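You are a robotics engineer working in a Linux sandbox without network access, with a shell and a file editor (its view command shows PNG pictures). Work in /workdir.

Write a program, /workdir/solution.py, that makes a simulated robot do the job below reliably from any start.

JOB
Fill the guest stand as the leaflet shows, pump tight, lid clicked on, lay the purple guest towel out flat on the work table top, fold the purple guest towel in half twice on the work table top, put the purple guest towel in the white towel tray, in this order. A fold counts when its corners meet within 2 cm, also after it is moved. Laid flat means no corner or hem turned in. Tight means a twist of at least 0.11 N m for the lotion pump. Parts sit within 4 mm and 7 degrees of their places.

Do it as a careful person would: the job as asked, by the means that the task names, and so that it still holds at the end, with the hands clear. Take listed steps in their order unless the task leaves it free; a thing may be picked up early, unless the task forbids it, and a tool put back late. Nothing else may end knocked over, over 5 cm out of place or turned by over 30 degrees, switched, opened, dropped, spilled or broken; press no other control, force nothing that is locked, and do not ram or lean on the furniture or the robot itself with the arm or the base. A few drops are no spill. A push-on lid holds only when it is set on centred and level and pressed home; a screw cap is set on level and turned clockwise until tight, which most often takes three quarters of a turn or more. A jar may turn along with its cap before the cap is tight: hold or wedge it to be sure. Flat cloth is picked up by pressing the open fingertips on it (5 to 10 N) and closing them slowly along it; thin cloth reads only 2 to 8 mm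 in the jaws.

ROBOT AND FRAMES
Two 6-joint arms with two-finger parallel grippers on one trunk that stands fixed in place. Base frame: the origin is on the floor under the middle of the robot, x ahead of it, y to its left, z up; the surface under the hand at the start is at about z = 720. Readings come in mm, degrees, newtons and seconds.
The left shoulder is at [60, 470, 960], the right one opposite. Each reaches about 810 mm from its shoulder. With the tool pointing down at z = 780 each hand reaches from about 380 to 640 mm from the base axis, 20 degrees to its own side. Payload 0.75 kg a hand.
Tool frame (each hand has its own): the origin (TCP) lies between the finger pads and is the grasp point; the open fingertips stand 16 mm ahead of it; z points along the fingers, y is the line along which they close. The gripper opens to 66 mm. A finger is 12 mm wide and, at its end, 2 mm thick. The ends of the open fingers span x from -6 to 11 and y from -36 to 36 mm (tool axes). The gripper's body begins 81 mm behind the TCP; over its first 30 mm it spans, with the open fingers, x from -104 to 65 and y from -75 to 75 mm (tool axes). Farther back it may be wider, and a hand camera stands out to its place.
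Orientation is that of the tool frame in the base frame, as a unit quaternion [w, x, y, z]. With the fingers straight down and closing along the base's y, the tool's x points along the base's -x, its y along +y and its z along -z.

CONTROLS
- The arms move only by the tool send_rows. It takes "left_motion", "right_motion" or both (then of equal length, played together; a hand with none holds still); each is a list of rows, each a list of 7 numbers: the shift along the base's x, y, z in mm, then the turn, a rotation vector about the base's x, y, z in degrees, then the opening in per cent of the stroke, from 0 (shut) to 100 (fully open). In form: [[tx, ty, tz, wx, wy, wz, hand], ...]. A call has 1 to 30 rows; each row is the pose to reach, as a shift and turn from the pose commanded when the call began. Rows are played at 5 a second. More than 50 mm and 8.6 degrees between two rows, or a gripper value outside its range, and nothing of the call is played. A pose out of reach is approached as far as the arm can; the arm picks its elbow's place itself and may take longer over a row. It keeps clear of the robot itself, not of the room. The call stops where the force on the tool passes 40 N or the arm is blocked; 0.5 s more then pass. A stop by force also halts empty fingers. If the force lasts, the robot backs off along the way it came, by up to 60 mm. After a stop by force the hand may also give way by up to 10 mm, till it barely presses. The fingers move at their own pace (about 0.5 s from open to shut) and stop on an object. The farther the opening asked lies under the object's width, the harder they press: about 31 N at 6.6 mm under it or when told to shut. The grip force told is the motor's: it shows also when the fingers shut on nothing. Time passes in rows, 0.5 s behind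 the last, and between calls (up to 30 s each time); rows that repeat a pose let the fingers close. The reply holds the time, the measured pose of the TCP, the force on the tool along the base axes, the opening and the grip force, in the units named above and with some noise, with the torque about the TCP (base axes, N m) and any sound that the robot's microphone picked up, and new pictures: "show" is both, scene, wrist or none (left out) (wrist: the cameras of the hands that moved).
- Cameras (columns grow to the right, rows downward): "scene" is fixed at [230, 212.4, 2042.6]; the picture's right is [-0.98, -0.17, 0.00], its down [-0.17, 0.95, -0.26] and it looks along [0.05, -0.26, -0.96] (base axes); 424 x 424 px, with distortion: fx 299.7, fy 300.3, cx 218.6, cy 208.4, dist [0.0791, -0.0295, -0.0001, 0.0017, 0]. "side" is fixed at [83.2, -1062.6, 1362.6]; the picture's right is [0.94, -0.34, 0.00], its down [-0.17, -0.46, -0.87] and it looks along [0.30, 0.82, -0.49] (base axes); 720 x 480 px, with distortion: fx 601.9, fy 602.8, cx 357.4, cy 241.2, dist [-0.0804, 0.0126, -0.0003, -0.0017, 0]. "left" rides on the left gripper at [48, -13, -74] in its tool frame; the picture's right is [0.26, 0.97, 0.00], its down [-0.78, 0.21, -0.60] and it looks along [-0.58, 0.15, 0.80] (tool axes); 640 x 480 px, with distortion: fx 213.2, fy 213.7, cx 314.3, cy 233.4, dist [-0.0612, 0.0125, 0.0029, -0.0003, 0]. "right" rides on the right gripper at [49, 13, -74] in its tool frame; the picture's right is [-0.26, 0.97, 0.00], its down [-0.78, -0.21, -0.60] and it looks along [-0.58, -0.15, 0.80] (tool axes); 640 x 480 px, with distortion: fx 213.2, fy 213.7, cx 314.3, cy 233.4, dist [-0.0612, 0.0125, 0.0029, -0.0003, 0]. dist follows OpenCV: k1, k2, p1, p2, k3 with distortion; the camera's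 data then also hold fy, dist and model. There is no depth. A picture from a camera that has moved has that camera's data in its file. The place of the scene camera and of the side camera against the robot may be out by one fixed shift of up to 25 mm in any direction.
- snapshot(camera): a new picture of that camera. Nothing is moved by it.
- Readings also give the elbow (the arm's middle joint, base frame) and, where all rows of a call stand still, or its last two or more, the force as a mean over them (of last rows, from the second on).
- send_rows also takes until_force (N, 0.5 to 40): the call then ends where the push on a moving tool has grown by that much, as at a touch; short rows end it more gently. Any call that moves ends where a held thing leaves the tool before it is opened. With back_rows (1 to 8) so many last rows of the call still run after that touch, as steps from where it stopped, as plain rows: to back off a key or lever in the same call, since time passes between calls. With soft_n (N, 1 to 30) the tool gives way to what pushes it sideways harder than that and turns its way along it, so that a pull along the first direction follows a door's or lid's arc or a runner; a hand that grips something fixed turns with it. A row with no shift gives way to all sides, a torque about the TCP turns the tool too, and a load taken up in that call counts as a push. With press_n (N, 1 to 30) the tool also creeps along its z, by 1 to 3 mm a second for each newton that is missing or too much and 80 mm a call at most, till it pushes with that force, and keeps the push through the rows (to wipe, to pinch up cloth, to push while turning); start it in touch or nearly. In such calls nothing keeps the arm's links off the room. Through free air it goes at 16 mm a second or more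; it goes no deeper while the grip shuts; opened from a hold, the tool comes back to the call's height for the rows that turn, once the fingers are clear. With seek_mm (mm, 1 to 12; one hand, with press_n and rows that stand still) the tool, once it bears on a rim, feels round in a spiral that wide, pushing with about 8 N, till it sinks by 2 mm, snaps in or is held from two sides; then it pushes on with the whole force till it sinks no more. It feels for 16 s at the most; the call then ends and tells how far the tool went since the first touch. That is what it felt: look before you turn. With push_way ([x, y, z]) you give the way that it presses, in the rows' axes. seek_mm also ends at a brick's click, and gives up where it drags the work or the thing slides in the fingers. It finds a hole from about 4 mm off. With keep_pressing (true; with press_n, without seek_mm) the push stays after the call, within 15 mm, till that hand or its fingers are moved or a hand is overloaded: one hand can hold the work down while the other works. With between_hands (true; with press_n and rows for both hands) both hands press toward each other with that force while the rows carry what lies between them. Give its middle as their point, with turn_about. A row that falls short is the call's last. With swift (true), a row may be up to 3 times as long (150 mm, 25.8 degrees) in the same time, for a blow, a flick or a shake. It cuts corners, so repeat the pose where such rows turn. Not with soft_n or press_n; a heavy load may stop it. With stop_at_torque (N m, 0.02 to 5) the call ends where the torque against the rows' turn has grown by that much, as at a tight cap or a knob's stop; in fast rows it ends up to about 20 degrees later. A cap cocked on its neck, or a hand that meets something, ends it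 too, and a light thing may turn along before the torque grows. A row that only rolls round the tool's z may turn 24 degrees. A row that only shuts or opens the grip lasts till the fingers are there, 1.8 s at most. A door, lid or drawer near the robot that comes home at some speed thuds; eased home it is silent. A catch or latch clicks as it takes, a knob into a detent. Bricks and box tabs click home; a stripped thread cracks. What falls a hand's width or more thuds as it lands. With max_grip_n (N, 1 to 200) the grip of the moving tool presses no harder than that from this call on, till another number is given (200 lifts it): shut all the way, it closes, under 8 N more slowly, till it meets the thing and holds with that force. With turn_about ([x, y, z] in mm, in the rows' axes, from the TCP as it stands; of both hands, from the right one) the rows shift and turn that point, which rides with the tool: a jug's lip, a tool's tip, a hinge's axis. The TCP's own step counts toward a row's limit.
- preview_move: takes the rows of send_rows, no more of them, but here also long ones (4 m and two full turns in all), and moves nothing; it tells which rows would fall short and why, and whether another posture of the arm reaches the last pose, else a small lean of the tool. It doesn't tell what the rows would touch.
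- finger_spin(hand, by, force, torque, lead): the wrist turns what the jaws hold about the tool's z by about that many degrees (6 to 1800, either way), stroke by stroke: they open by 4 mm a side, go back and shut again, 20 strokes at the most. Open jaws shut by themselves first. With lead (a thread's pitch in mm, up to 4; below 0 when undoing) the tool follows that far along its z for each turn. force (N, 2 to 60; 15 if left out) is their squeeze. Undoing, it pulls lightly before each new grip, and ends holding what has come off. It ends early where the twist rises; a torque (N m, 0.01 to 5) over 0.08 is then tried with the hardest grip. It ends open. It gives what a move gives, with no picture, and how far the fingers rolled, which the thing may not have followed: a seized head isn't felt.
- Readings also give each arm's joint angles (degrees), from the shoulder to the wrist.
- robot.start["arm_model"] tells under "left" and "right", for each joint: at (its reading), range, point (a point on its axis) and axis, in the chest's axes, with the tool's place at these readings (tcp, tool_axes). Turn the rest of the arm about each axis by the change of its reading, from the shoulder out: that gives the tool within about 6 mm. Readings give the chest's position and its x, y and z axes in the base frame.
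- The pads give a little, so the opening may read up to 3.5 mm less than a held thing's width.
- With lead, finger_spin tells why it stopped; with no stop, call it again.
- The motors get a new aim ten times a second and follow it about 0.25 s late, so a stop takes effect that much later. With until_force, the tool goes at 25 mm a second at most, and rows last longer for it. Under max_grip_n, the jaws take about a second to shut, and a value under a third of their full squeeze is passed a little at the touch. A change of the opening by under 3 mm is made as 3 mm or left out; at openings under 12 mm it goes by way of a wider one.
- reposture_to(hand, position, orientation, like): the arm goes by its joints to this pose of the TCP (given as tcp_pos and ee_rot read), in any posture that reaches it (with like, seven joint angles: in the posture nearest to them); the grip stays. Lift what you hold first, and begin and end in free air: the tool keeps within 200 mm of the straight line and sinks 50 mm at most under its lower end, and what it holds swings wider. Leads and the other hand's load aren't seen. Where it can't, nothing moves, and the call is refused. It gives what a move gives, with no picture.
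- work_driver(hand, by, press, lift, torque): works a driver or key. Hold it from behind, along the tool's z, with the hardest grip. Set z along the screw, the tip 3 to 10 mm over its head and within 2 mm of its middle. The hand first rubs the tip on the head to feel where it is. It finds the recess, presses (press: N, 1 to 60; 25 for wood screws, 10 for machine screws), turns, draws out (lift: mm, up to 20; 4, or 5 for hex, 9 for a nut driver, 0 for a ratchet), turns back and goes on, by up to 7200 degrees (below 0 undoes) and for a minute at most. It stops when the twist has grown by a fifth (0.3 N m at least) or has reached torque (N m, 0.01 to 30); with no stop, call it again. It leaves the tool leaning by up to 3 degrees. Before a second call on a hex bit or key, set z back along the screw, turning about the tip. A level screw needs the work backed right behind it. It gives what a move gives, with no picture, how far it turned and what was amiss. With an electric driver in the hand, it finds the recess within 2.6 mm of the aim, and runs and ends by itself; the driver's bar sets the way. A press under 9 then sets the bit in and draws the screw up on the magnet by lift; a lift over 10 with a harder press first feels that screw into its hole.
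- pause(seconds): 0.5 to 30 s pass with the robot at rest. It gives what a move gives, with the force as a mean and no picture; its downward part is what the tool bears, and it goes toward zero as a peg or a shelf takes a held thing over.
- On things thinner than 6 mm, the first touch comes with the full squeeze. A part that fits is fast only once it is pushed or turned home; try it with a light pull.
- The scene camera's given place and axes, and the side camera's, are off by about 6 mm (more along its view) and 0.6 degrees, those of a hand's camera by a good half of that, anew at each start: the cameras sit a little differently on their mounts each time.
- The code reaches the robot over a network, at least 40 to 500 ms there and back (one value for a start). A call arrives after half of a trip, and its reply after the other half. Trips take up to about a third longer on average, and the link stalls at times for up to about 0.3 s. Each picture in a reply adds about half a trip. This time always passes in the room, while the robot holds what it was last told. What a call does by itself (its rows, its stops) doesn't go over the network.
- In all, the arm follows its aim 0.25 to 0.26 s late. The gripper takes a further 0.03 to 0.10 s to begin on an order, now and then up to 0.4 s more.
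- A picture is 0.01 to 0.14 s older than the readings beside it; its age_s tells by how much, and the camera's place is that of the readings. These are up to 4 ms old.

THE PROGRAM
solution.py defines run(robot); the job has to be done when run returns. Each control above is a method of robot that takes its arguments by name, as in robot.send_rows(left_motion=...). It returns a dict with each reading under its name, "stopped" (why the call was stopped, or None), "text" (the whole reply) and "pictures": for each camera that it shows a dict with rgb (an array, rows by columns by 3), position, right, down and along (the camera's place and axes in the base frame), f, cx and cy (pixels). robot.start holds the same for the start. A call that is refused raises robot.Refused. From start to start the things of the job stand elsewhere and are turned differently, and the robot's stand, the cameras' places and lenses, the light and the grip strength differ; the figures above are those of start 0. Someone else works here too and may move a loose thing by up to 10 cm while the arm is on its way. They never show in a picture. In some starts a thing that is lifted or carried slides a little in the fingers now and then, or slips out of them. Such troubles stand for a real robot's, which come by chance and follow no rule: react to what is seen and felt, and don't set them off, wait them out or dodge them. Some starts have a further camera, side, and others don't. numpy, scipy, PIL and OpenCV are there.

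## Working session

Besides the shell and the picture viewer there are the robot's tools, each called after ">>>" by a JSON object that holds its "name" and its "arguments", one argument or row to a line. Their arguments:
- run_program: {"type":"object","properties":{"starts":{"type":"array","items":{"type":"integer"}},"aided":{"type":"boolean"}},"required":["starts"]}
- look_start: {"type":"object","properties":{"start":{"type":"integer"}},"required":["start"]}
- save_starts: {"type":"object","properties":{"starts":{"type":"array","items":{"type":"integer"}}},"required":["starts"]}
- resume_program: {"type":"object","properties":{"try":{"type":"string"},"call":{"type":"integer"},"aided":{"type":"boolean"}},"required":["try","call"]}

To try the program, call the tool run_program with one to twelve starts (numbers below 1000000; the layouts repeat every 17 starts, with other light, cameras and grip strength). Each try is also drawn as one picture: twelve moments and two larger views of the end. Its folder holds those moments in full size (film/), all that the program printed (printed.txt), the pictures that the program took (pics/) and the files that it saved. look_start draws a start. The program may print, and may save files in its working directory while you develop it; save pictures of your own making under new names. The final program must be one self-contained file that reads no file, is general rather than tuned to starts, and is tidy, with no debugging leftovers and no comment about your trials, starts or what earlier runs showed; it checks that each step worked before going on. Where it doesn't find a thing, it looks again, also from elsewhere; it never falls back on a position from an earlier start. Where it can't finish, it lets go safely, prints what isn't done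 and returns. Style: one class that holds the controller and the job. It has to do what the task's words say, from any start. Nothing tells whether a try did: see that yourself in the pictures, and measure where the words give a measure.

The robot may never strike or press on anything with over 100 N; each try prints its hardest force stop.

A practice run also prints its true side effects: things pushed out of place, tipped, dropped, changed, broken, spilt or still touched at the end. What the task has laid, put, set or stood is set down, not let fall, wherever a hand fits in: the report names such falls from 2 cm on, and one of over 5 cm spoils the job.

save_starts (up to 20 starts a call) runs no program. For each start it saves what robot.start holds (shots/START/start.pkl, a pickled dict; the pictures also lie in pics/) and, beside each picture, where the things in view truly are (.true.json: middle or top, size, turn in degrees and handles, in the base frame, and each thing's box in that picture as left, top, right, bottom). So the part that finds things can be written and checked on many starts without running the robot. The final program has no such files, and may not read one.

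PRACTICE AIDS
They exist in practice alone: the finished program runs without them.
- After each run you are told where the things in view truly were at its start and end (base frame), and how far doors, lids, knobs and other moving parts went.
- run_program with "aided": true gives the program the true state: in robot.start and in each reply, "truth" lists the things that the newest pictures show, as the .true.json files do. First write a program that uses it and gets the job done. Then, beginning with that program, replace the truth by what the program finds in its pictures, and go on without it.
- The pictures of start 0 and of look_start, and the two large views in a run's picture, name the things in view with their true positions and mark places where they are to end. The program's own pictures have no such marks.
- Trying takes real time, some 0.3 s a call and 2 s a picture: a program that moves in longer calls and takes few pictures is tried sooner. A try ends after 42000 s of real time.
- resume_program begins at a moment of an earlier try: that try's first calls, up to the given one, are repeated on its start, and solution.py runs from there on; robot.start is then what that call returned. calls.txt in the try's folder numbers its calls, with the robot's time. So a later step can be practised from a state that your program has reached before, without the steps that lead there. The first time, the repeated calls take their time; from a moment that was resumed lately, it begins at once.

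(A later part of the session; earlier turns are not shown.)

```bash
cd /workdir/dev && wc -l core.py arms.py shapes.py things.py cloth.py job_base.py job_stand.py job_towel.py job_main.py; cat job_base.py job_main.py
```

```text
   216 core.py
   108 arms.py
    84 shapes.py
   229 things.py
   124 cloth.py
   284 job_base.py
   695 job_stand.py
   477 job_towel.py
    67 job_main.py
  2284 total


# ---------------------------------------------------------------- the job

class Trouble(Exception):
    """A step that could not be done."""


class Job:
    """Drives both arms, keeps an estimate of where they and the things are, and does the job.

    The estimate is a Kalman filter. Per arm it holds six joint offsets, a shift and a small error
    that changes with posture; per board (the stand and the trays) its place and turn on the table."""

    DRIFT = np.array([1.0, 1.0, 1.0, 0.25, 0.25, 0.25])
    PLAY, CREEP = 0.1, 0.01

    def __init__(self, robot):
        self.robot, self.reply = robot, robot.start
        self.arm = {hand: arm_of(robot.start, hand) for hand in HANDS}
        self.q = {hand: self.arm[hand]['at'] for hand in HANDS}
        self.opening = {hand: STROKE for hand in HANDS}
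        self.part = {'left': np.arange(15), 'right': 15 + np.arange(15)}
        self.part.update({name: 30 + 3 * k + np.arange(3) for k, name in enumerate(BOARDS)})
        self.state, self.cov = np.zeros(39), np.eye(39)
        self.known, self.empty = set(), {'dish', 'flask', 'mug', 'socket'}
        self.table = {hand: np.array([200.0, 160, 100]) for hand in HANDS}
        self.trail = {hand: TRAIL.copy() for hand in HANDS}
        self.trail_cov = {hand: TRAIL_SPREAD[:, None] ** 2 * np.diag([2, 1, 1, 1]) for hand in HANDS}
        self.aim, self.goal, self.stands, self.load, self.in_hand = {}, {}, {}, None, None
        self.mount, self.fresh, self.heard = {}, dict(robot.start['pictures']), ''
        self.adrift, self.taken_at, self.as_taken, self.hem, self.fold = set(), None, None, [], None
        for hand in HANDS:
            self.first_guess(hand)
            self.take(robot.start, hand)
            self.guess_aim(hand)
            self.fit_mount(hand, robot.start['pictures'][hand])

    # ------------------------------------------------------------ where the hands are

    def first_guess(self, hand):
        """The joints may be off by degrees, but over the table the tool's place is off by millimetres only."""
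        arm = self.arm[hand]
        q, _ = arm_joints(arm, frame([440, 250 if hand == 'left' else -300, 820], tool_axes()), arm['at'], 30)
        mix = np.eye(15)
        mix[6:9, :6] = -arm_pose(arm, q)[1][:3]
        spread = np.r_[[1.8] * 6, [3.5] * 3, self.DRIFT]
        self.cov[np.ix_(self.part[hand], self.part[hand])] = mix @ np.diag(spread ** 2) @ mix.T

    def reading(self, hand):
        w, x, y, z = self.reply[hand + '_ee_rot']
        return frame(self.reply[hand + '_tcp_pos'], Rotation.from_quat([x, y, z, w]).as_matrix())

    def take(self, reply, hand):
        self.reply = reply
        q, _ = arm_joints(self.arm[hand], self.reading(hand), np.array(reply[hand + '_joint angles'])[JOINTS])
        kept, drift = np.exp(-np.linalg.norm(q - self.q[hand]) / 60), self.part[hand][9:]
        self.state[drift] *= kept
        self.cov[drift] *= kept
        self.cov[:, drift] *= kept
        self.cov[drift, drift] += (1 - kept ** 2 + self.PLAY * (kept < 0.999)) * self.DRIFT ** 2
        self.cov[range(30, 39), range(30, 39)] += self.CREEP * np.tile([1, 1, 0.1], 3) * (kept < 0.999)
        self.trail_cov[hand][:, 0, 0] += 0.002 * (kept < 0.999) + 0.25 * (1 - kept) ** 2
        self.q[hand] = q

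    def error_rows(self, hand, q):
        """The rows that give, from the state, how far the tool lies from its reading at q."""
        rows = np.zeros((6, len(self.state)))
        rows[:, self.part[hand]] = np.c_[arm_pose(self.arm[hand], q)[1], np.eye(6, 3), np.eye(6)]
        return rows

    def pose(self, hand, q=None):
        """Where the tool truly is, now or at the readings q."""
        q = self.q[hand] if q is None else q
        return nudged(arm_pose(self.arm[hand], q)[0], self.error_rows(hand, q) @ self.state)

    def joints_for(self, hand, goal, q=None):
        """The readings at which the tool truly is at goal, and the room they leave to their limits."""
        q = self.q[hand] if q is None else q
        for _ in range(2):
            error = self.error_rows(hand, q) @ self.state
            q, room = arm_joints(self.arm[hand], nudged(goal, -error), q)
        return q, room

    def gap(self, hand):
        return self.reply[hand + '_opening']

    def push(self, hand):
        """How hard the hand presses down, in newtons."""
        return self.reply.get(hand + '_mean force', self.reply[hand + '_force'])[2]

    # ------------------------------------------------------------ moving

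    def call(self, control, **arguments):
        """Use a control and take in its readings; gives why the robot stopped, or None."""
        reply = getattr(self.robot, control)(**arguments)
        self.fresh = dict(reply.get('pictures') or {})
        self.heard += ''.join(line for line in reply['text'].splitlines() if line.startswith('heard'))
        for hand in HANDS:
            self.take(reply, hand)
        stopped = reply['stopped'] or ('the way is out of reach' if 'out of reach' in reply['text'] else None)
        if stopped:
            say('  STOP', len(self.robot.log), reply['stopped'], extra(reply))
            for hand in (hand for hand in HANDS if hand + '_motion' in arguments):
                self.guess_aim(hand)
                self.adrift.add(hand)
        return stopped

    def glide(self, paths, openings=None, speed=150.0, show=False, touch=False, pressed=False, **options):
        """Move hands through lists of true poses, together; returns why the robot stopped, or None.

        While a joint moves it is commanded ahead by as much as it trails, which is learnt on the way.
        With touch the path may end inside something, which the soft arm then presses on; pressed paths
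        go on from where the last one ended and are commanded as they are."""
        paths = {hand: [self.goal[hand] if pressed else self.pose(hand)] + list(np.reshape(path, (-1, 4, 4)))
                 for hand, path in paths.items()}
        legs = np.array([[offset(b, a) for a, b in zip(path, path[1:])] for path in paths.values()])
        legs = np.maximum(np.linalg.norm(legs[..., :3], axis=2) / speed, np.linalg.norm(legs[..., 3:], axis=2) / 36)
        knots = np.r_[0, np.cumsum(legs.max(0) + 1e-3)]
        count = int(np.ceil(5 * knots[-1] + min(2.0, 10 * knots[-1])))
        pace = np.minimum(np.minimum(np.arange(count) + 1, count - np.arange(count)), 3.0)
        times = knots[-1] * np.cumsum(pace) / pace.sum()
        commands, ends, sizes = {}, {}, dict(self.opening)
        for hand, path in paths.items():
            q, way, aims = self.q[hand], np.zeros(6), [self.aim[hand]]
            for pose in along_path(path, knots, times):
                before, q = q, within_range(self.arm[hand], self.joints_for(hand, pose, q)[0])
                way = np.clip(way + (q - before) / 0.08, -1, 1) * (not pressed)
                aims.append(self.aim_for(hand, q, way))
            ends[hand], self.goal[hand] = (aims[-1], way, self.aim_for(hand, q, 0 * way)), self.pose(hand, q)
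            commands[hand] = [arm_pose(self.arm[hand], aim)[0] for aim in aims + [ends[hand][2]]]
        self.opening.update(openings or {})
        for rows in np.array_split(np.arange(1, count + 2), count // 28 + 1):
            motions = {}
            for hand in paths:
                size = np.interp(rows, [0, count], [sizes[hand], self.opening[hand]]) * 100 / STROKE
                motions[hand + '_motion'] = self.rows_for([commands[hand][k] for k in np.r_[rows[0] - 1, rows]], size)
            stopped = self.call('send_rows', show='wrist' if show and rows[-1] > count else 'none', **motions, **options)
            if stopped:
                return stopped
        for hand, (aim, way, self.aim[hand]) in ends.items():
            if touch or pressed:
                continue
            miss = np.inf if hand in self.adrift else np.linalg.norm(offset(self.goal[hand], self.pose(hand))[:3])
            self.adrift.discard(hand)
            if miss < 14:
                self.learn_trail(hand, aim, way)
            if miss > 7:
                self.guess_aim(hand)
        return None

    def aim_for(self, hand, q, way):
        """The command under which the joints come to q, moving this way."""
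        return q + (trail_terms(self.arm[hand], q, way) * self.trail[hand]).sum(1)

    def learn_trail(self, hand, aim, way):
        terms, cov = trail_terms(self.arm[hand], self.q[hand], way), self.trail_cov[hand]
        for j in np.flatnonzero(np.abs(way) > 0.99):
            gain = cov[j] @ terms[j] / (terms[j] @ cov[j] @ terms[j] + 0.14 ** 2)
            self.trail[hand][j] += gain * np.clip(aim[j] - self.q[hand][j] - terms[j] @ self.trail[hand][j], -1.5, 1.5)
            cov[j] -= np.outer(gain, terms[j] @ cov[j])
        self.trail[hand][:, 1:] = np.clip(self.trail[hand], TRAIL - 3 * TRAIL_SPREAD, TRAIL + 3 * TRAIL_SPREAD)[:, 1:]

    def guess_aim(self, hand):
        """The robot has chosen the command itself; take it to be the one under which the arm rests where it does."""
        self.aim[hand], self.goal[hand] = self.aim_for(hand, self.q[hand], np.zeros(6)), self.pose(hand)

    @staticmethod
    def rows_for(poses, sizes):
        """Rows that lead from the first pose through the others, within the limits on a row's length and turn."""
        rows, last = [], poses[0]
        for pose, size in zip(poses[1:], sizes):
            step = offset(pose, last)
            last = nudged(last, step / max(1.0, np.linalg.norm(step[:3]) / 49, np.linalg.norm(step[3:]) / 8.4))
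            rows.append([*offset(last, poses[0]).tolist(), float(size)])
        return rows

    def move(self, hand, path, opening=None, **options):
        return self.glide({hand: path}, None if opening is None else {hand: opening}, **options)

    def settle(self, hand, goal, within=0.6, tries=4):
        """Correct the hand until it is at goal."""
        for _ in range(tries):
            error = offset(goal, self.pose(hand))
            if np.linalg.norm(error * [1, 1, 0.5, 1, 1, 0.5]) < within:
                break
            self.move(hand, goal, speed=40)

    def grip(self, openings, rows=3):
        """Change the hands' openings over so many rows, with the arms still."""
        motions = {hand + '_motion': [[0.0] * 6 + [float(s) * 100 / STROKE]
                                      for s in np.r_[np.linspace(self.opening[hand], size, rows + 1)[1:], size]]
                   for hand, size in openings.items()}
        self.opening.update(openings)
        self.call('send_rows', **motions)

    # ------------------------------------------------------------ looking

    def fit_mount(self, hand, pic):
        """Find the camera's true place on the hand from the edges of the fingers."""
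        given, edges = inverse(self.reading(hand)) @ camera_pose(pic), finger_edges(self.gap(hand))
        dark = np.ones(len(edges), bool), np.tile([-1.0, 0, 0], (len(edges), 1))
        change = fit_edges(lab_image(pic['rgb']), lambda x: project(pic, nudged(given, x), edges), lambda x, c: dark,
                           np.zeros(6), [2.5] * 3 + [0.3] * 3, [24, 14, 8, 4, 2])[0]
        self.mount[hand] = nudged(given, change)

    def look(self, hand):
        """A view from the hand's camera, with the estimate brought up to date from the boards in it."""
        pic = self.fresh.pop(hand, None) or self.robot.snapshot(camera=hand)['pictures'][hand]
        view = SimpleNamespace(pic=pic, lab=lab_image(pic['rgb']), cam=self.pose(hand) @ self.mount[hand],
                               hidden=finger_mask(pic, self.mount[hand], self.gap(hand)), hand=hand)
        colour = table_colour(pic, view.cam, view.hidden)
        if colour is not None:
            self.table[hand] = colour
        view.tint = tint_of(pic['rgb'], self.table[hand])
        view.covered = view.hidden | self.load_mask(view)
        for name in sorted(self.known):
            self.sight(view, name)
        return view

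    def board(self, name):
        return board_pose(self.state[self.part[name]])

    def fit_board(self, view, name, state, cov):
        """Fit a board's outline in a view; gives the new state and covariance, the share of its edges
        that were found and how many those are."""
        rows = np.r_[self.error_rows(view.hand, self.q[view.hand]), np.eye(len(state))[self.part[name]]]
        start, spread = rows @ state, rows @ cov @ rows.T
        read = arm_pose(self.arm[view.hand], self.q[view.hand])[0]

        def camera(x):
            return inverse(board_pose(x[6:])) @ nudged(read, x[:6]) @ self.mount[view.hand]

        chords, contrast = board_outline(name, camera(start)[:3, 3], self.empty)
        pixels = project(view.pic, camera(start), chords[:, 0])
        free = ~blocked(apply(board_pose(start[6:]), chords[:, 0]), view.cam[:3, 3], self.cylinders()) & \
            (np.linalg.norm(chords[:, 0] - camera(start)[:3, 3], axis=1) < 480)
        shown = free & (sample(1 - view.covered, pixels, cv2.BORDER_CONSTANT) > 0)
        if shown.sum() < 30:
            return state, cov, 0.0, 0
        doubt = np.sqrt(sum((project(view.pic, camera(start + 0.1 * e), chords[shown, 0]) - pixels[shown]) ** 2
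                            for e in np.linalg.cholesky(spread).T).sum(1)) / 0.1
        reaches = [r for r in (30, 20, 12, 8) if r < 4 * np.median(doubt)] + [5, 3]
        x, left, seen, miss = fit_edges(view.lab, lambda x: project(view.pic, camera(x), chords),
                                        lambda x, c: (free & (sample(view.covered, c[:, 0]) == 0), contrast),
                                        start, spread, reaches)
        if seen.sum() < 30:
            return state, cov, 0.0, 0
        gain = cov @ rows.T @ np.linalg.inv(spread)
        found = miss[seen] < 1.0
        return state + gain @ (x - start), cov - gain @ (spread - left) @ gain.T, found.mean(), found.sum()

    def adopt(self, view, state, cov):
        self.state, self.cov = state, (cov + cov.T) / 2
        view.cam = self.pose(view.hand) @ self.mount[view.hand]

    def sight(self, view, name):
        """Update the estimate from a board; where it fits poorly, the arm or the board may have shifted."""
        state, cov, share, found = self.fit_board(view, name, self.state, self.cov)
        if found and share < 0.75:
            wider, loose = self.cov.copy(), np.r_[self.part[view.hand][9:], self.part[name]]
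            wider[loose, loose] += np.r_[3 * self.DRIFT, 2.5, 2.5, 0.8] ** 2
            again = self.fit_board(view, name, self.state, wider)
            if again[2] > share + 0.12:
                state, cov, share, found = again
        if share > 0.55:
            self.adopt(view, state, cov)
        elif found:
            self.find_board(view, name, 0.75, 70)

    def find_board(self, view, name, least=0.6, edges=30):
        """Search a view for a board, wherever it stands; tells whether it was found."""
        part, fits = self.part[name], []
        for guess in board_guesses(name, view):
            state, cov = self.state.copy(), self.cov.copy()
            state[part], cov[part], cov[:, part] = guess, 0, 0
            cov[part, part] = np.array([20.0, 20.0, 6.0]) ** 2
            fits.append(self.fit_board(view, name, state, cov))
        state, cov, share, found = max(fits, key=lambda fit: fit[3])
        if share < least or found < edges:
            return False
        self.adopt(view, state, cov)
        self.known.add(name)
        return True

    # ------------------------------------------------------------ the whole job

    def free_hands(self):
        """Set down what the hands still hold and open them; a thing that was lost is noted where it fell."""
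        if not self.load:
            self.put_down()
        elif not self.holds():
            self.note(self.load, np.r_[self.load_foot()[:2], self.ground(self.load_foot())])
            self.load = None
            self.grip({'right': STROKE})
        elif self.load not in ('pump', 'brush'):
            self.move('right', lifted(self.pose('right'), 20), speed=40)
            self.set_aside(self.spare_spot(self.load))
        elif self.load == 'pump' and np.linalg.norm(self.load_foot() - self.place_of('pump')) < 25:
            self.let_go()
        else:
            self.put_back()

    def attempt(self, step, *names):
        """Do a step; where it goes wrong, free the hands and begin it again."""
        for _ in range(3):
            try:
                return step(*names)
            except Trouble as trouble:
                print(f'{trouble}; trying again'); say('NOTE', trouble, len(self.robot.log))
                self.free_hands()
        return step(*names)

    def find_towel_tray(self):
        self.locate_board('left', 'white tray', [420, 280])
        self.look_down('left', self.board('white tray')[:2, 3] + [-30, -130], 230, -50)

    def work(self):
        steps = [('find the things', self.survey),
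                 ('stand the mug in its well', self.seat, 'mug'),
                 ('stand the flask in its well', self.seat, 'flask'),
                 ('set the pump on the flask', self.set_pump),
                 ('screw the pump tight', self.screw_pump),
                 ('turn the nozzle to the front', self.face_nozzle),
                 ('take the lid off the stand', self.park, 'lid'),
                 ('stand the toothbrush in its socket', self.stand_brush),
                 ('turn the bristles', self.face_bristles),
                 ('stand the pot in its well', self.seat, 'pot'),
                 ('stand the dish in its well', self.seat, 'dish'),
                 ('click the lid on', self.close_pot),
                 ('lay the soap in its dish', self.lay_soap),
                 ('find the towel tray', self.find_towel_tray),
                 ('lay the towel out and fold it twice', self.fold_towel),
                 ('put the towel in its tray', self.stow_towel)]
        try:
            while steps:
                say('==', steps[0][0], '(%d)' % mark(self, self.robot), self.reply['time'])
                self.attempt(*steps[0][1:])
                steps.pop(0)
                if len(steps) == 3: self.look_down('right', self.board('stand')[:3, 3]); say('STAND', [rel(self.robot, n)[5:] for n in list(NAMES)[:8]])
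        except (Trouble, self.robot.Refused) as trouble:
            print(f'Given up: {trouble}. Not done: {", ".join(step[0] for step in steps)}.'); say('NOTE given up', trouble)
        for step, *names in [(self.free_hands,)] + [(self.stand_by, hand) for hand in HANDS]:
            try:
                step(*names)
            except (Trouble, self.robot.Refused) as trouble:
                print(trouble)


def run(robot):
    Job(robot).work()
```

```bash
cd /workdir/dev && cat job_towel.py | head -330
```

```text
    # ------------------------------------------------------------ seeing and taking cloth

    def stand_by(self, hand):
        goal = tool_at([330, 360 * SIDE[hand], TABLE + 260], tool_axes())
        if np.linalg.norm(offset(goal, self.pose(hand))) > 20:
            self.travel(hand, goal, STROKE)

    def free_band(self, depth=SHORT):
        """Where the towel's near edge belongs, and the right and left ends of the free table behind it."""
        near = max(PEDESTAL[0] + 74, self.top_of('blue tray')[:, 0].min() - 10)
        tops = [np.r_[self.top_of('blue tray', 8), self.top_of('stand', 8)], self.top_of('white tray', 8)]
        right, left = (top[(top[:, 0] > near - 15) & (top[:, 0] < near + depth + 35), 1] for top in tops)
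        return near, right.max(initial=-400), left.min(initial=400)

    def towel_place(self):
        """The middle of the towel's near edge when it lies flat between the trays, with room for a finger on its left."""
        near, right, left = self.free_band()
        spare = left - right - LONG
        return np.array([near, right + LONG / 2 + np.clip(spare - 48, min(18, spare / 2), 45)])

    def see_towel(self, hand, point, level=TABLE + 3):
        """The towel's outline and corners, from as many views as it takes to see all of it."""
        self.stand_by(OTHER[hand])
        views, spot = [], np.array(point[:2])
        for heading in (0, 0, 25, -25, 50):
            views.append(self.look_down(hand, np.clip(spot, [270, -400], [600, 400]), 350, heading * -SIDE[hand]))
            outline, unsure = towel_outline(views, level)
            if len(outline) > 100 and not unsure.any():
                break
            if len(outline) > 100:
                spot = outline[np.argmax(sum(np.roll(unsure, k) * (40 - abs(k)) for k in range(-39, 40)))] - [10, 0]
            else:
                spot = point[:2] + turn([0, 0, 100 * len(views)])[:2, 0] * 130
        if len(outline) < 100:
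            raise Trouble('the towel was not found')
        show_corners(outline, corners_of(outline, unsure)); peek(self, self.robot, 'seen')
        return outline, corners_of(outline, unsure)

    def see_corner(self, hand, point, within):
        """The corner that the hand's camera shows nearest to point, or None."""
        corners = [c for c in corners_of(*towel_outline([self.look(hand)])) if np.linalg.norm(c.point - point) < within]
        return min(corners, key=lambda c: np.linalg.norm(c.point - point), default=None)

    def see_edge(self, point, outward, level):
        """From above it, the towel's edge near point that faces outward: its middle and which way it faces."""
        for height, ahead in ((150, 0), (190, 40), (190, -40)):
            spot = np.r_[point + ahead * outward, TABLE + height]
            self.travel('left', self.aloft('left', spot, angle_of(outward) - 90), STROKE, show=True)
            seen = towel_outline([self.look('left')], level)
            edge = edge_of(*seen, point, outward, 40)
            if edge:
                return middle_of(*seen, *edge), edge[1]
        raise Trouble("the towel's edge was not found")

    def cloth_grasp(self, hand, point, heading, leeway, opening=40, other=(), room=5):
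        """The pose with both fingertips down on point that closes about across heading, clear of the other arm's points; or None."""
        bearing, options, other = self.bearing(hand, point), [], np.reshape(other, (-1, 3))
        points = np.concatenate([self.obstacles(), self.top_of('blue tray', 8.0), other])
        points[points[:, 0] <= PEDESTAL[0]] += [12, 0, 12]
        if point[0] < self.free_band()[0] - 35:
            return None
        for way in heading + np.arange(-180, 180, 15):
            off, outward = abs(wrap(way - heading, 180)), abs(wrap(way - bearing))
            cost = off / leeway + outward / 90 + 1.5 * (abs(wrap(way - heading)) > 90)
            options += [(cost + abs(lean) / 15, way, lean) for lean in range(-24, 41, 4) if off <= 3 * leeway and outward < 150]
        for _, way, lean in sorted(options):
            pose = tool_at(np.r_[point[:2], TABLE + 3], tool_axes(way, lean))
            if self.reach(hand, apply(pose, WRIST)) < 610 and self.room(hand, lifted(pose, 5), opening, points) > room \
                    and cdist(forearm(self.arm[hand], pose), other).min(initial=np.inf) > 45 \
                    and all(self.room_in_joints(hand, lifted(pose, up)) > 3 for up in (-10, 70)):
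                return pose
        return None

    def corner_grasp(self, hand, corner, toward, other=()):
        """A grasp for a corner: on the hem that leads toward a point if it lies clean, else round its tip, else farther along."""
        along, across = sorted(corner.edges, key=lambda edge: edge @ (corner.point - toward))
        across = unit(across - across @ along * along)
        options = [(inset * along + 12 * across, along, 10 + inset / 8) for inset in (INSET, 35, 60, 85)]
        options.insert(1, (17 * corner.inward, corner.inward, 25))
        for shift, way, leeway in options[int(abs(corner.angle - 90) > 20 or corner.flaw > 7):]:
            grasp = self.cloth_grasp(hand, corner.point + shift, angle_of(way), leeway, other=other)
            if grasp is not None:
                return grasp
        return None

    def aloft(self, hand, point, heading):
        """The pose with the fingertips at point that leans away from the shoulder as little as its reach allows."""
        out, options = turn([0, 0, self.bearing(hand, point)]), []
        for lean in range(0, 70, 4):
            pose = tool_at(point, turn(-lean * out[:, 1]) @ tool_axes(heading))
            options.append((self.room_in_joints(hand, pose), pose))
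            if options[-1][0] > 6:
                break
        return max(options, key=lambda option: option[0])[1]

    def reach(self, hand, point):
        return np.linalg.norm(point[..., :2] - self.arm[hand]['points'][0][:2], axis=-1)

    def tips(self, hand):
        return apply(self.pose(hand), TIP)

    def span(self):
        return np.linalg.norm(self.tips('left') - self.tips('right'))

    def pinch(self, hand, grasp, opening, force, rise=12.0):
        """Press the open fingertips on the cloth, close them along it and lift; gives the thickness held."""
        self.move(hand, self.way_round(hand, self.pose(hand), lifted(grasp, rise + 35)) + [lifted(grasp, rise + 2)], opening, speed=80)
        self.settle(hand, lifted(grasp, rise), 3.0, 2)
        aim = self.pressing(hand, grasp[:3, 3] + [0, 0, 2], force)
        self.move(hand, frame(aim, grasp[:3, :3]), speed=20, touch=True, show=True)
        say('  pressed', hand, round(heading_of(grasp)), round(np.degrees(np.arccos(-grasp[2, 2]))), self.tips(hand) - apply(grasp, TIP), self.reply[hand + '_force'])
        self.grip({hand: 0}, int(opening / 4.4))
        self.adrift.add(hand)
        self.move(hand, lifted(self.pose(hand), 20), speed=40, show=True)
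        say('  closed', self.gap(hand))
        return self.gap(hand)

    def take_corner(self, hand, corner, toward):
        """Pinch up a corner, by sight; gives how far from it the grasp lies."""
        for force in (10, 13, 16):
            other = self.other_arm(hand)
            grasp = self.corner_grasp(hand, corner, toward, other)
            if grasp is None:
                break
            self.travel(hand, lifted(grasp, 75), STROKE, show=True)
            corner = self.see_corner(hand, corner.point, 45)
            grasp = corner and self.corner_grasp(hand, corner, toward, other)
            if grasp is None:
                break
            if self.pinch(hand, grasp, 40, force) > THIN:
                return np.linalg.norm(apply(grasp, TIP)[:2] - corner.point)
        raise Trouble('a corner of the towel could not be taken')

    def lead(self, stops, headings, opening=None, **options):
        """Move fingertips through stops (x, y, height over the table); unless they are to open, they must keep the cloth."""
        for first in (0, -1):
            paths = {hand: [self.aloft(hand, np.add(stop, [0, 0, TABLE]), headings[hand]) for stop in stops[hand][first:]] for hand in stops}
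            stopped = self.glide(paths, opening and dict.fromkeys(stops, opening), **{'speed': 80, **options})
            if not opening and min(map(self.gap, stops)) < THIN:
                raise Trouble('the towel slipped')
            if not stopped:
                return
        raise Trouble(f'an arm was stopped: {stopped}')

    def release(self, points, headings, way, opening, sweep=((33, 8),)):
        """Open the fingers at points while they go on this way, so that they drag nothing back.

        The sweep (ahead, up) then strokes the hem out."""
        def stops(*steps):
            return {hand: [point + np.r_[ahead * way, rise] for ahead, rise in steps] for hand, point in points.items()}

        self.lead(stops((opening / 2 - 4, 0)), headings, opening, speed=20)
        self.lead(stops(*sweep, (sweep[-1][0], 80)), headings, opening, speed=50, show=True)

    def put_down(self):
        """Lower whatever cloth the hands hold onto the table and let go of it; a hand alone draws it a little to its side."""
        shut, near = [hand for hand in HANDS if self.opening[hand] == 0], self.towel_place()
        full, goals = [hand for hand in shut if self.gap(hand) > THIN], {}
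        for hand in (hand for hand in HANDS if hand not in full and (full or hand in shut)):
            self.grip({hand: max(45, self.opening[hand])})
            self.stand_by(hand)
        for hand in full:
            spot, farthest = self.tips(hand)[:2] - near + [0, 50 * SIDE[hand] * (len(full) == 1)], 120 + 130 * (self.tips(hand)[2] < TABLE + 70)
            goals[hand] = self.aloft(hand, np.r_[near + np.clip(spot, [50, -140], [farthest, 140]), TABLE + 25], self.heading(hand))
        if full:
            self.glide(goals, speed=60)
            self.grip(dict.fromkeys(full, 45))
            self.glide({hand: lifted(self.pose(hand), 80) for hand in full})

    # ------------------------------------------------------------ laying the towel out

    @staticmethod
    def making_way(pose, left, right):
        """Where the left hand, which has taken its corner at pose, waits while the right one takes the other."""
        shift = np.clip(260 - np.linalg.norm(left.point - right.point), 0, 60)
        return frame(pose[:3, 3] + [0, shift, min(shift, 20)], pose[:3, :3])

    def hands_for(self, ends):
        """Which hand best takes which of two corners, and how far from them both the grasps lie; None if there is no way."""
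        options = [(np.inf, None)]
        for left, right in (pair for pair in (ends, ends[::-1]) if pair[0].point[1] > pair[1].point[1] - 40):
            first = self.corner_grasp('left', left, right.point)
            if first is not None:
                taken = [arm_points('left', self.arm['left'], lifted(self.making_way(first, left, right), up)) for up in (-50, 20)]
                second = self.corner_grasp('right', right, left.point, np.concatenate(taken) - [0, 8, 0])
                if second is not None:
                    miss = np.linalg.norm(apply(first, TIP)[:2] - left.point) + np.linalg.norm(apply(second, TIP)[:2] - right.point)
                    options.append((miss + (right.point[1] - left.point[1]) / 100, {'left': left, 'right': right}))
        return min(options, key=lambda option: option[0])

    def take_pair(self, pair):
        """Pinch up a corner with each hand; gives how far from them both the grasps lie."""
        left, right = pair['left'], pair['right']
        self.travel('right', self.aloft('right', np.r_[np.clip(right.point - [0, 70], [300, -400], [520, -280]), TABLE + 230], 50))
        miss = self.take_corner('left', left, right.point)
        waiting = self.making_way(self.pose('left'), left, right)
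        if waiting[1, 3] > self.pose('left')[1, 3] + 3:
            self.move('left', [lifted(self.pose('left'), 15), waiting], speed=60)
        return miss + self.take_corner('right', right, left.point)

    def spread(self):
        """With the towel in both hands: lift it, pull it taut and draw it down onto the table, toward the robot.

        Each hand faces along the hem about as it did when it took it, so that no corner is twisted. Gives the length
        of cloth between the hands."""
        def both(*stops):
            return {hand: [np.r_[near + [ahead, SIDE[hand] * width / 2], height] for ahead, width, height in stops] for hand in HANDS}

        near, span, headings, lifts = self.towel_place(), np.clip(self.span() - 15, 225, 345), {}, {}
        for hand in HANDS:
            away = abs(wrap(self.heading(hand) - angle_of(self.tips(OTHER[hand]) - self.tips(hand)))) > 100
            headings[hand], bearing = SIDE[hand] * (50 if away else -50), self.bearing(hand, self.tips(hand))
            halfway = (bearing + wrap(self.heading(hand) - bearing) + headings[hand]) / 2
            lifts[hand] = [lifted(self.pose(hand), 60), self.aloft(hand, self.tips(hand) + [0, SIDE[hand] * max(0, 130 - self.span() / 2), 130], halfway)]
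        self.glide(lifts)
        self.lead(both((160, span, 340), (160, span + 10, 340)), headings, speed=100)
        for span in np.arange(span + 25, 385, 15):
            before = self.span()
            self.lead(both((160, span, 340)), headings, speed=40, touch=True)
            say('  span', round(span), round(self.span() - before, 1), self.gap('left'), self.gap('right'))
            if self.span() - before < 9.8:
                break
        peek(self, self.robot, 'taut %s %.0f' % (list(headings.values()), self.span()))
        span = self.span() - 8
        hang, last = min(LONG - 25, SHORT * LONG / (span + 55)), min(span, LONG - 2 * INSET)
        headings = {hand: FACING[hand] if span > SHORT and headings[hand] * FACING[hand] > 0 else headings[hand] for hand in HANDS}
        self.lead(both((370, span, hang + 10)), headings)
        self.call('pause', seconds=1)
        self.lead(both((260, span, hang - 35), (75, span, 50), (28, last, 12)), headings, show=True)
        self.release({hand: stops[0] for hand, stops in both((28, last, 12)).items()}, headings, np.array([-0.3, 0]), 30)
        return span

    def draw_out(self, corners):
        """Let the towel hang by the first corner that can be had, and draw it down across the table so that others show."""
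        hand, corner = next(((hand, corner) for corner in corners for hand in HANDS[::-1]
                             if self.corner_grasp(hand, corner, corner.point) is not None), (None, None))
        if not hand:
            raise Trouble('no corner of the towel can be taken')
        near, side = self.towel_place(), SIDE[hand]
        self.stand_by(OTHER[hand])
        self.take_corner(hand, corner, corner.point)
        self.move(hand, lifted(self.pose(hand), 100))
        stops = [np.r_[near + [ahead, side * across], height] for ahead, across, height in ((190, -130, 430), (90, 150, 12))]
        self.lead({hand: stops[:1]}, FACING, speed=100)
        self.call('pause', seconds=1.5)
        self.lead({hand: stops[1:]}, FACING)
        self.release({hand: stops[1]}, FACING, np.zeros(2), 36)

    def flatten(self):
        """Lay the towel out flat between the trays; gives its far corners.

        It takes a long hem to do so. Once that is found it is kept; after a short hem or a diagonal, one of the
        two corners is changed. The longer this takes, the more is left to chance."""
        def count(ends, points):
            return sum(any(np.linalg.norm(end.point - point) < 65 for point in points) for end in ends)

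        def cost(ends):
            beyond, kept = np.linalg.norm(ends[0].point - ends[1].point) - LONG, count(ends, held)
            return sum(map(doubt_in, ends)) + max(beyond / 2, -beyond / 5) + keeping[kept] + \
                28 * (kept < 2 and not on_outline(outline, *ends)) + 25 * count(ends, missed) + chance.uniform(0, 8 * max(0, attempt - 4))

        held, keeping, missed, chance = self.hem, (40, 20, 0), [], np.random.default_rng(0)
        for attempt in range(20):
            try:
                outline, corners = self.see_towel('right', self.towel_place() + [70, 0])
                far = self.far_corners(outline, corners)
                if far:
                    return far
                pair = len(missed) % 5 < 4 and self.best_pair([(cost(ends), ends) for ends in combinations(corners, 2)])
                if pair:
                    missed += [corner.point for corner in pair.values()]
                    length = self.take_pair(pair) + self.spread()
                    held, keeping = [self.tips(hand)[:2] for hand in HANDS], (0, 20, 0) if abs(length - LONG) < 38 else (30, 0, 30)
                    say('  length', length)
                else:
                    corners.sort(key=lambda corner: doubt_in(corner) + 25 * count([corner], missed))
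                    missed += [corner.point for corner in corners[:1]]
                    self.draw_out(corners)
                    held = []
                missed = []
            except Trouble as trouble:
                print(trouble)
                self.put_down()
        raise Trouble('the towel would not lie flat')

    def best_pair(self, options):
        """Of (cost, two corners), the cheapest that can be taken, counting in how well; by hand, or None."""
        least, best = np.inf, None
        for cost, ends in sorted(options, key=lambda option: option[0]):
            if cost + 8 < least and np.linalg.norm(ends[0].point - ends[1].point) > 170:
                miss, pair = self.hands_for(ends)
                if cost + miss / 4 < least:
                    least, best = cost + miss / 4, pair
        return best

    def far_corners(self, outline, corners):
        """The far corners, by hand, if the towel lies flat and crosswise with nothing turned in and can be taken there."""
        sides = rectangle_of(corners)
        if not sides or area_of(outline) < 0.96 * LONG * SHORT:
            return None
        far, lengths = sides
        say('  sides', lengths)
        if np.abs(lengths - [LONG, SHORT, LONG, SHORT]).max() > 20 or max(c.flaw for c in corners) > 8:
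            return None
        for hand in HANDS:
            grasp = self.corner_grasp(hand, far[hand], far[OTHER[hand]].point)
            if grasp is None or np.linalg.norm(apply(grasp, TIP)[:2] - far[hand].point) > 25 or abs(wrap(heading_of(grasp) - FACING[hand])) > 30:
                return None
        return far

    # ------------------------------------------------------------ folding the towel and putting it away

    def fold_lengthwise(self, far):
        """Bring the far corners onto the near ones, which makes a strip.

        The towel is first pulled taut, which shows how deep each hand has bitten into it. It folds like paper,
        so the hands keep square to its lower half; how high they go sets where it folds."""
        def both(*stops):
            points = [np.c_[middle + np.outer([span / 2, -span / 2], left) + np.outer(ahead, out), height * np.ones(2)] for ahead, height in stops]
            return dict(zip(HANDS, np.swapaxes(points, 0, 1))), {hand: askew[hand] + angle_of(out) for hand in HANDS}

        def see_near_edge():
            ends = np.array([self.see_near_corner(hand, middle + (SIDE[hand] * LONG / 2 + STAGGER) * left, out, SIDE[hand] * left) for hand in HANDS])
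            along = unit(ends[0] - ends[1])
            peek(self, self.robot, 'top %s' % np.round(ends).tolist())
            return ends, ends.mean(0) - STAGGER * along, np.array([along[1], -along[0]]), along

        self.take_pair(far)
        tips, span = [self.tips(hand)[:2] for hand in HANDS], self.span()
```

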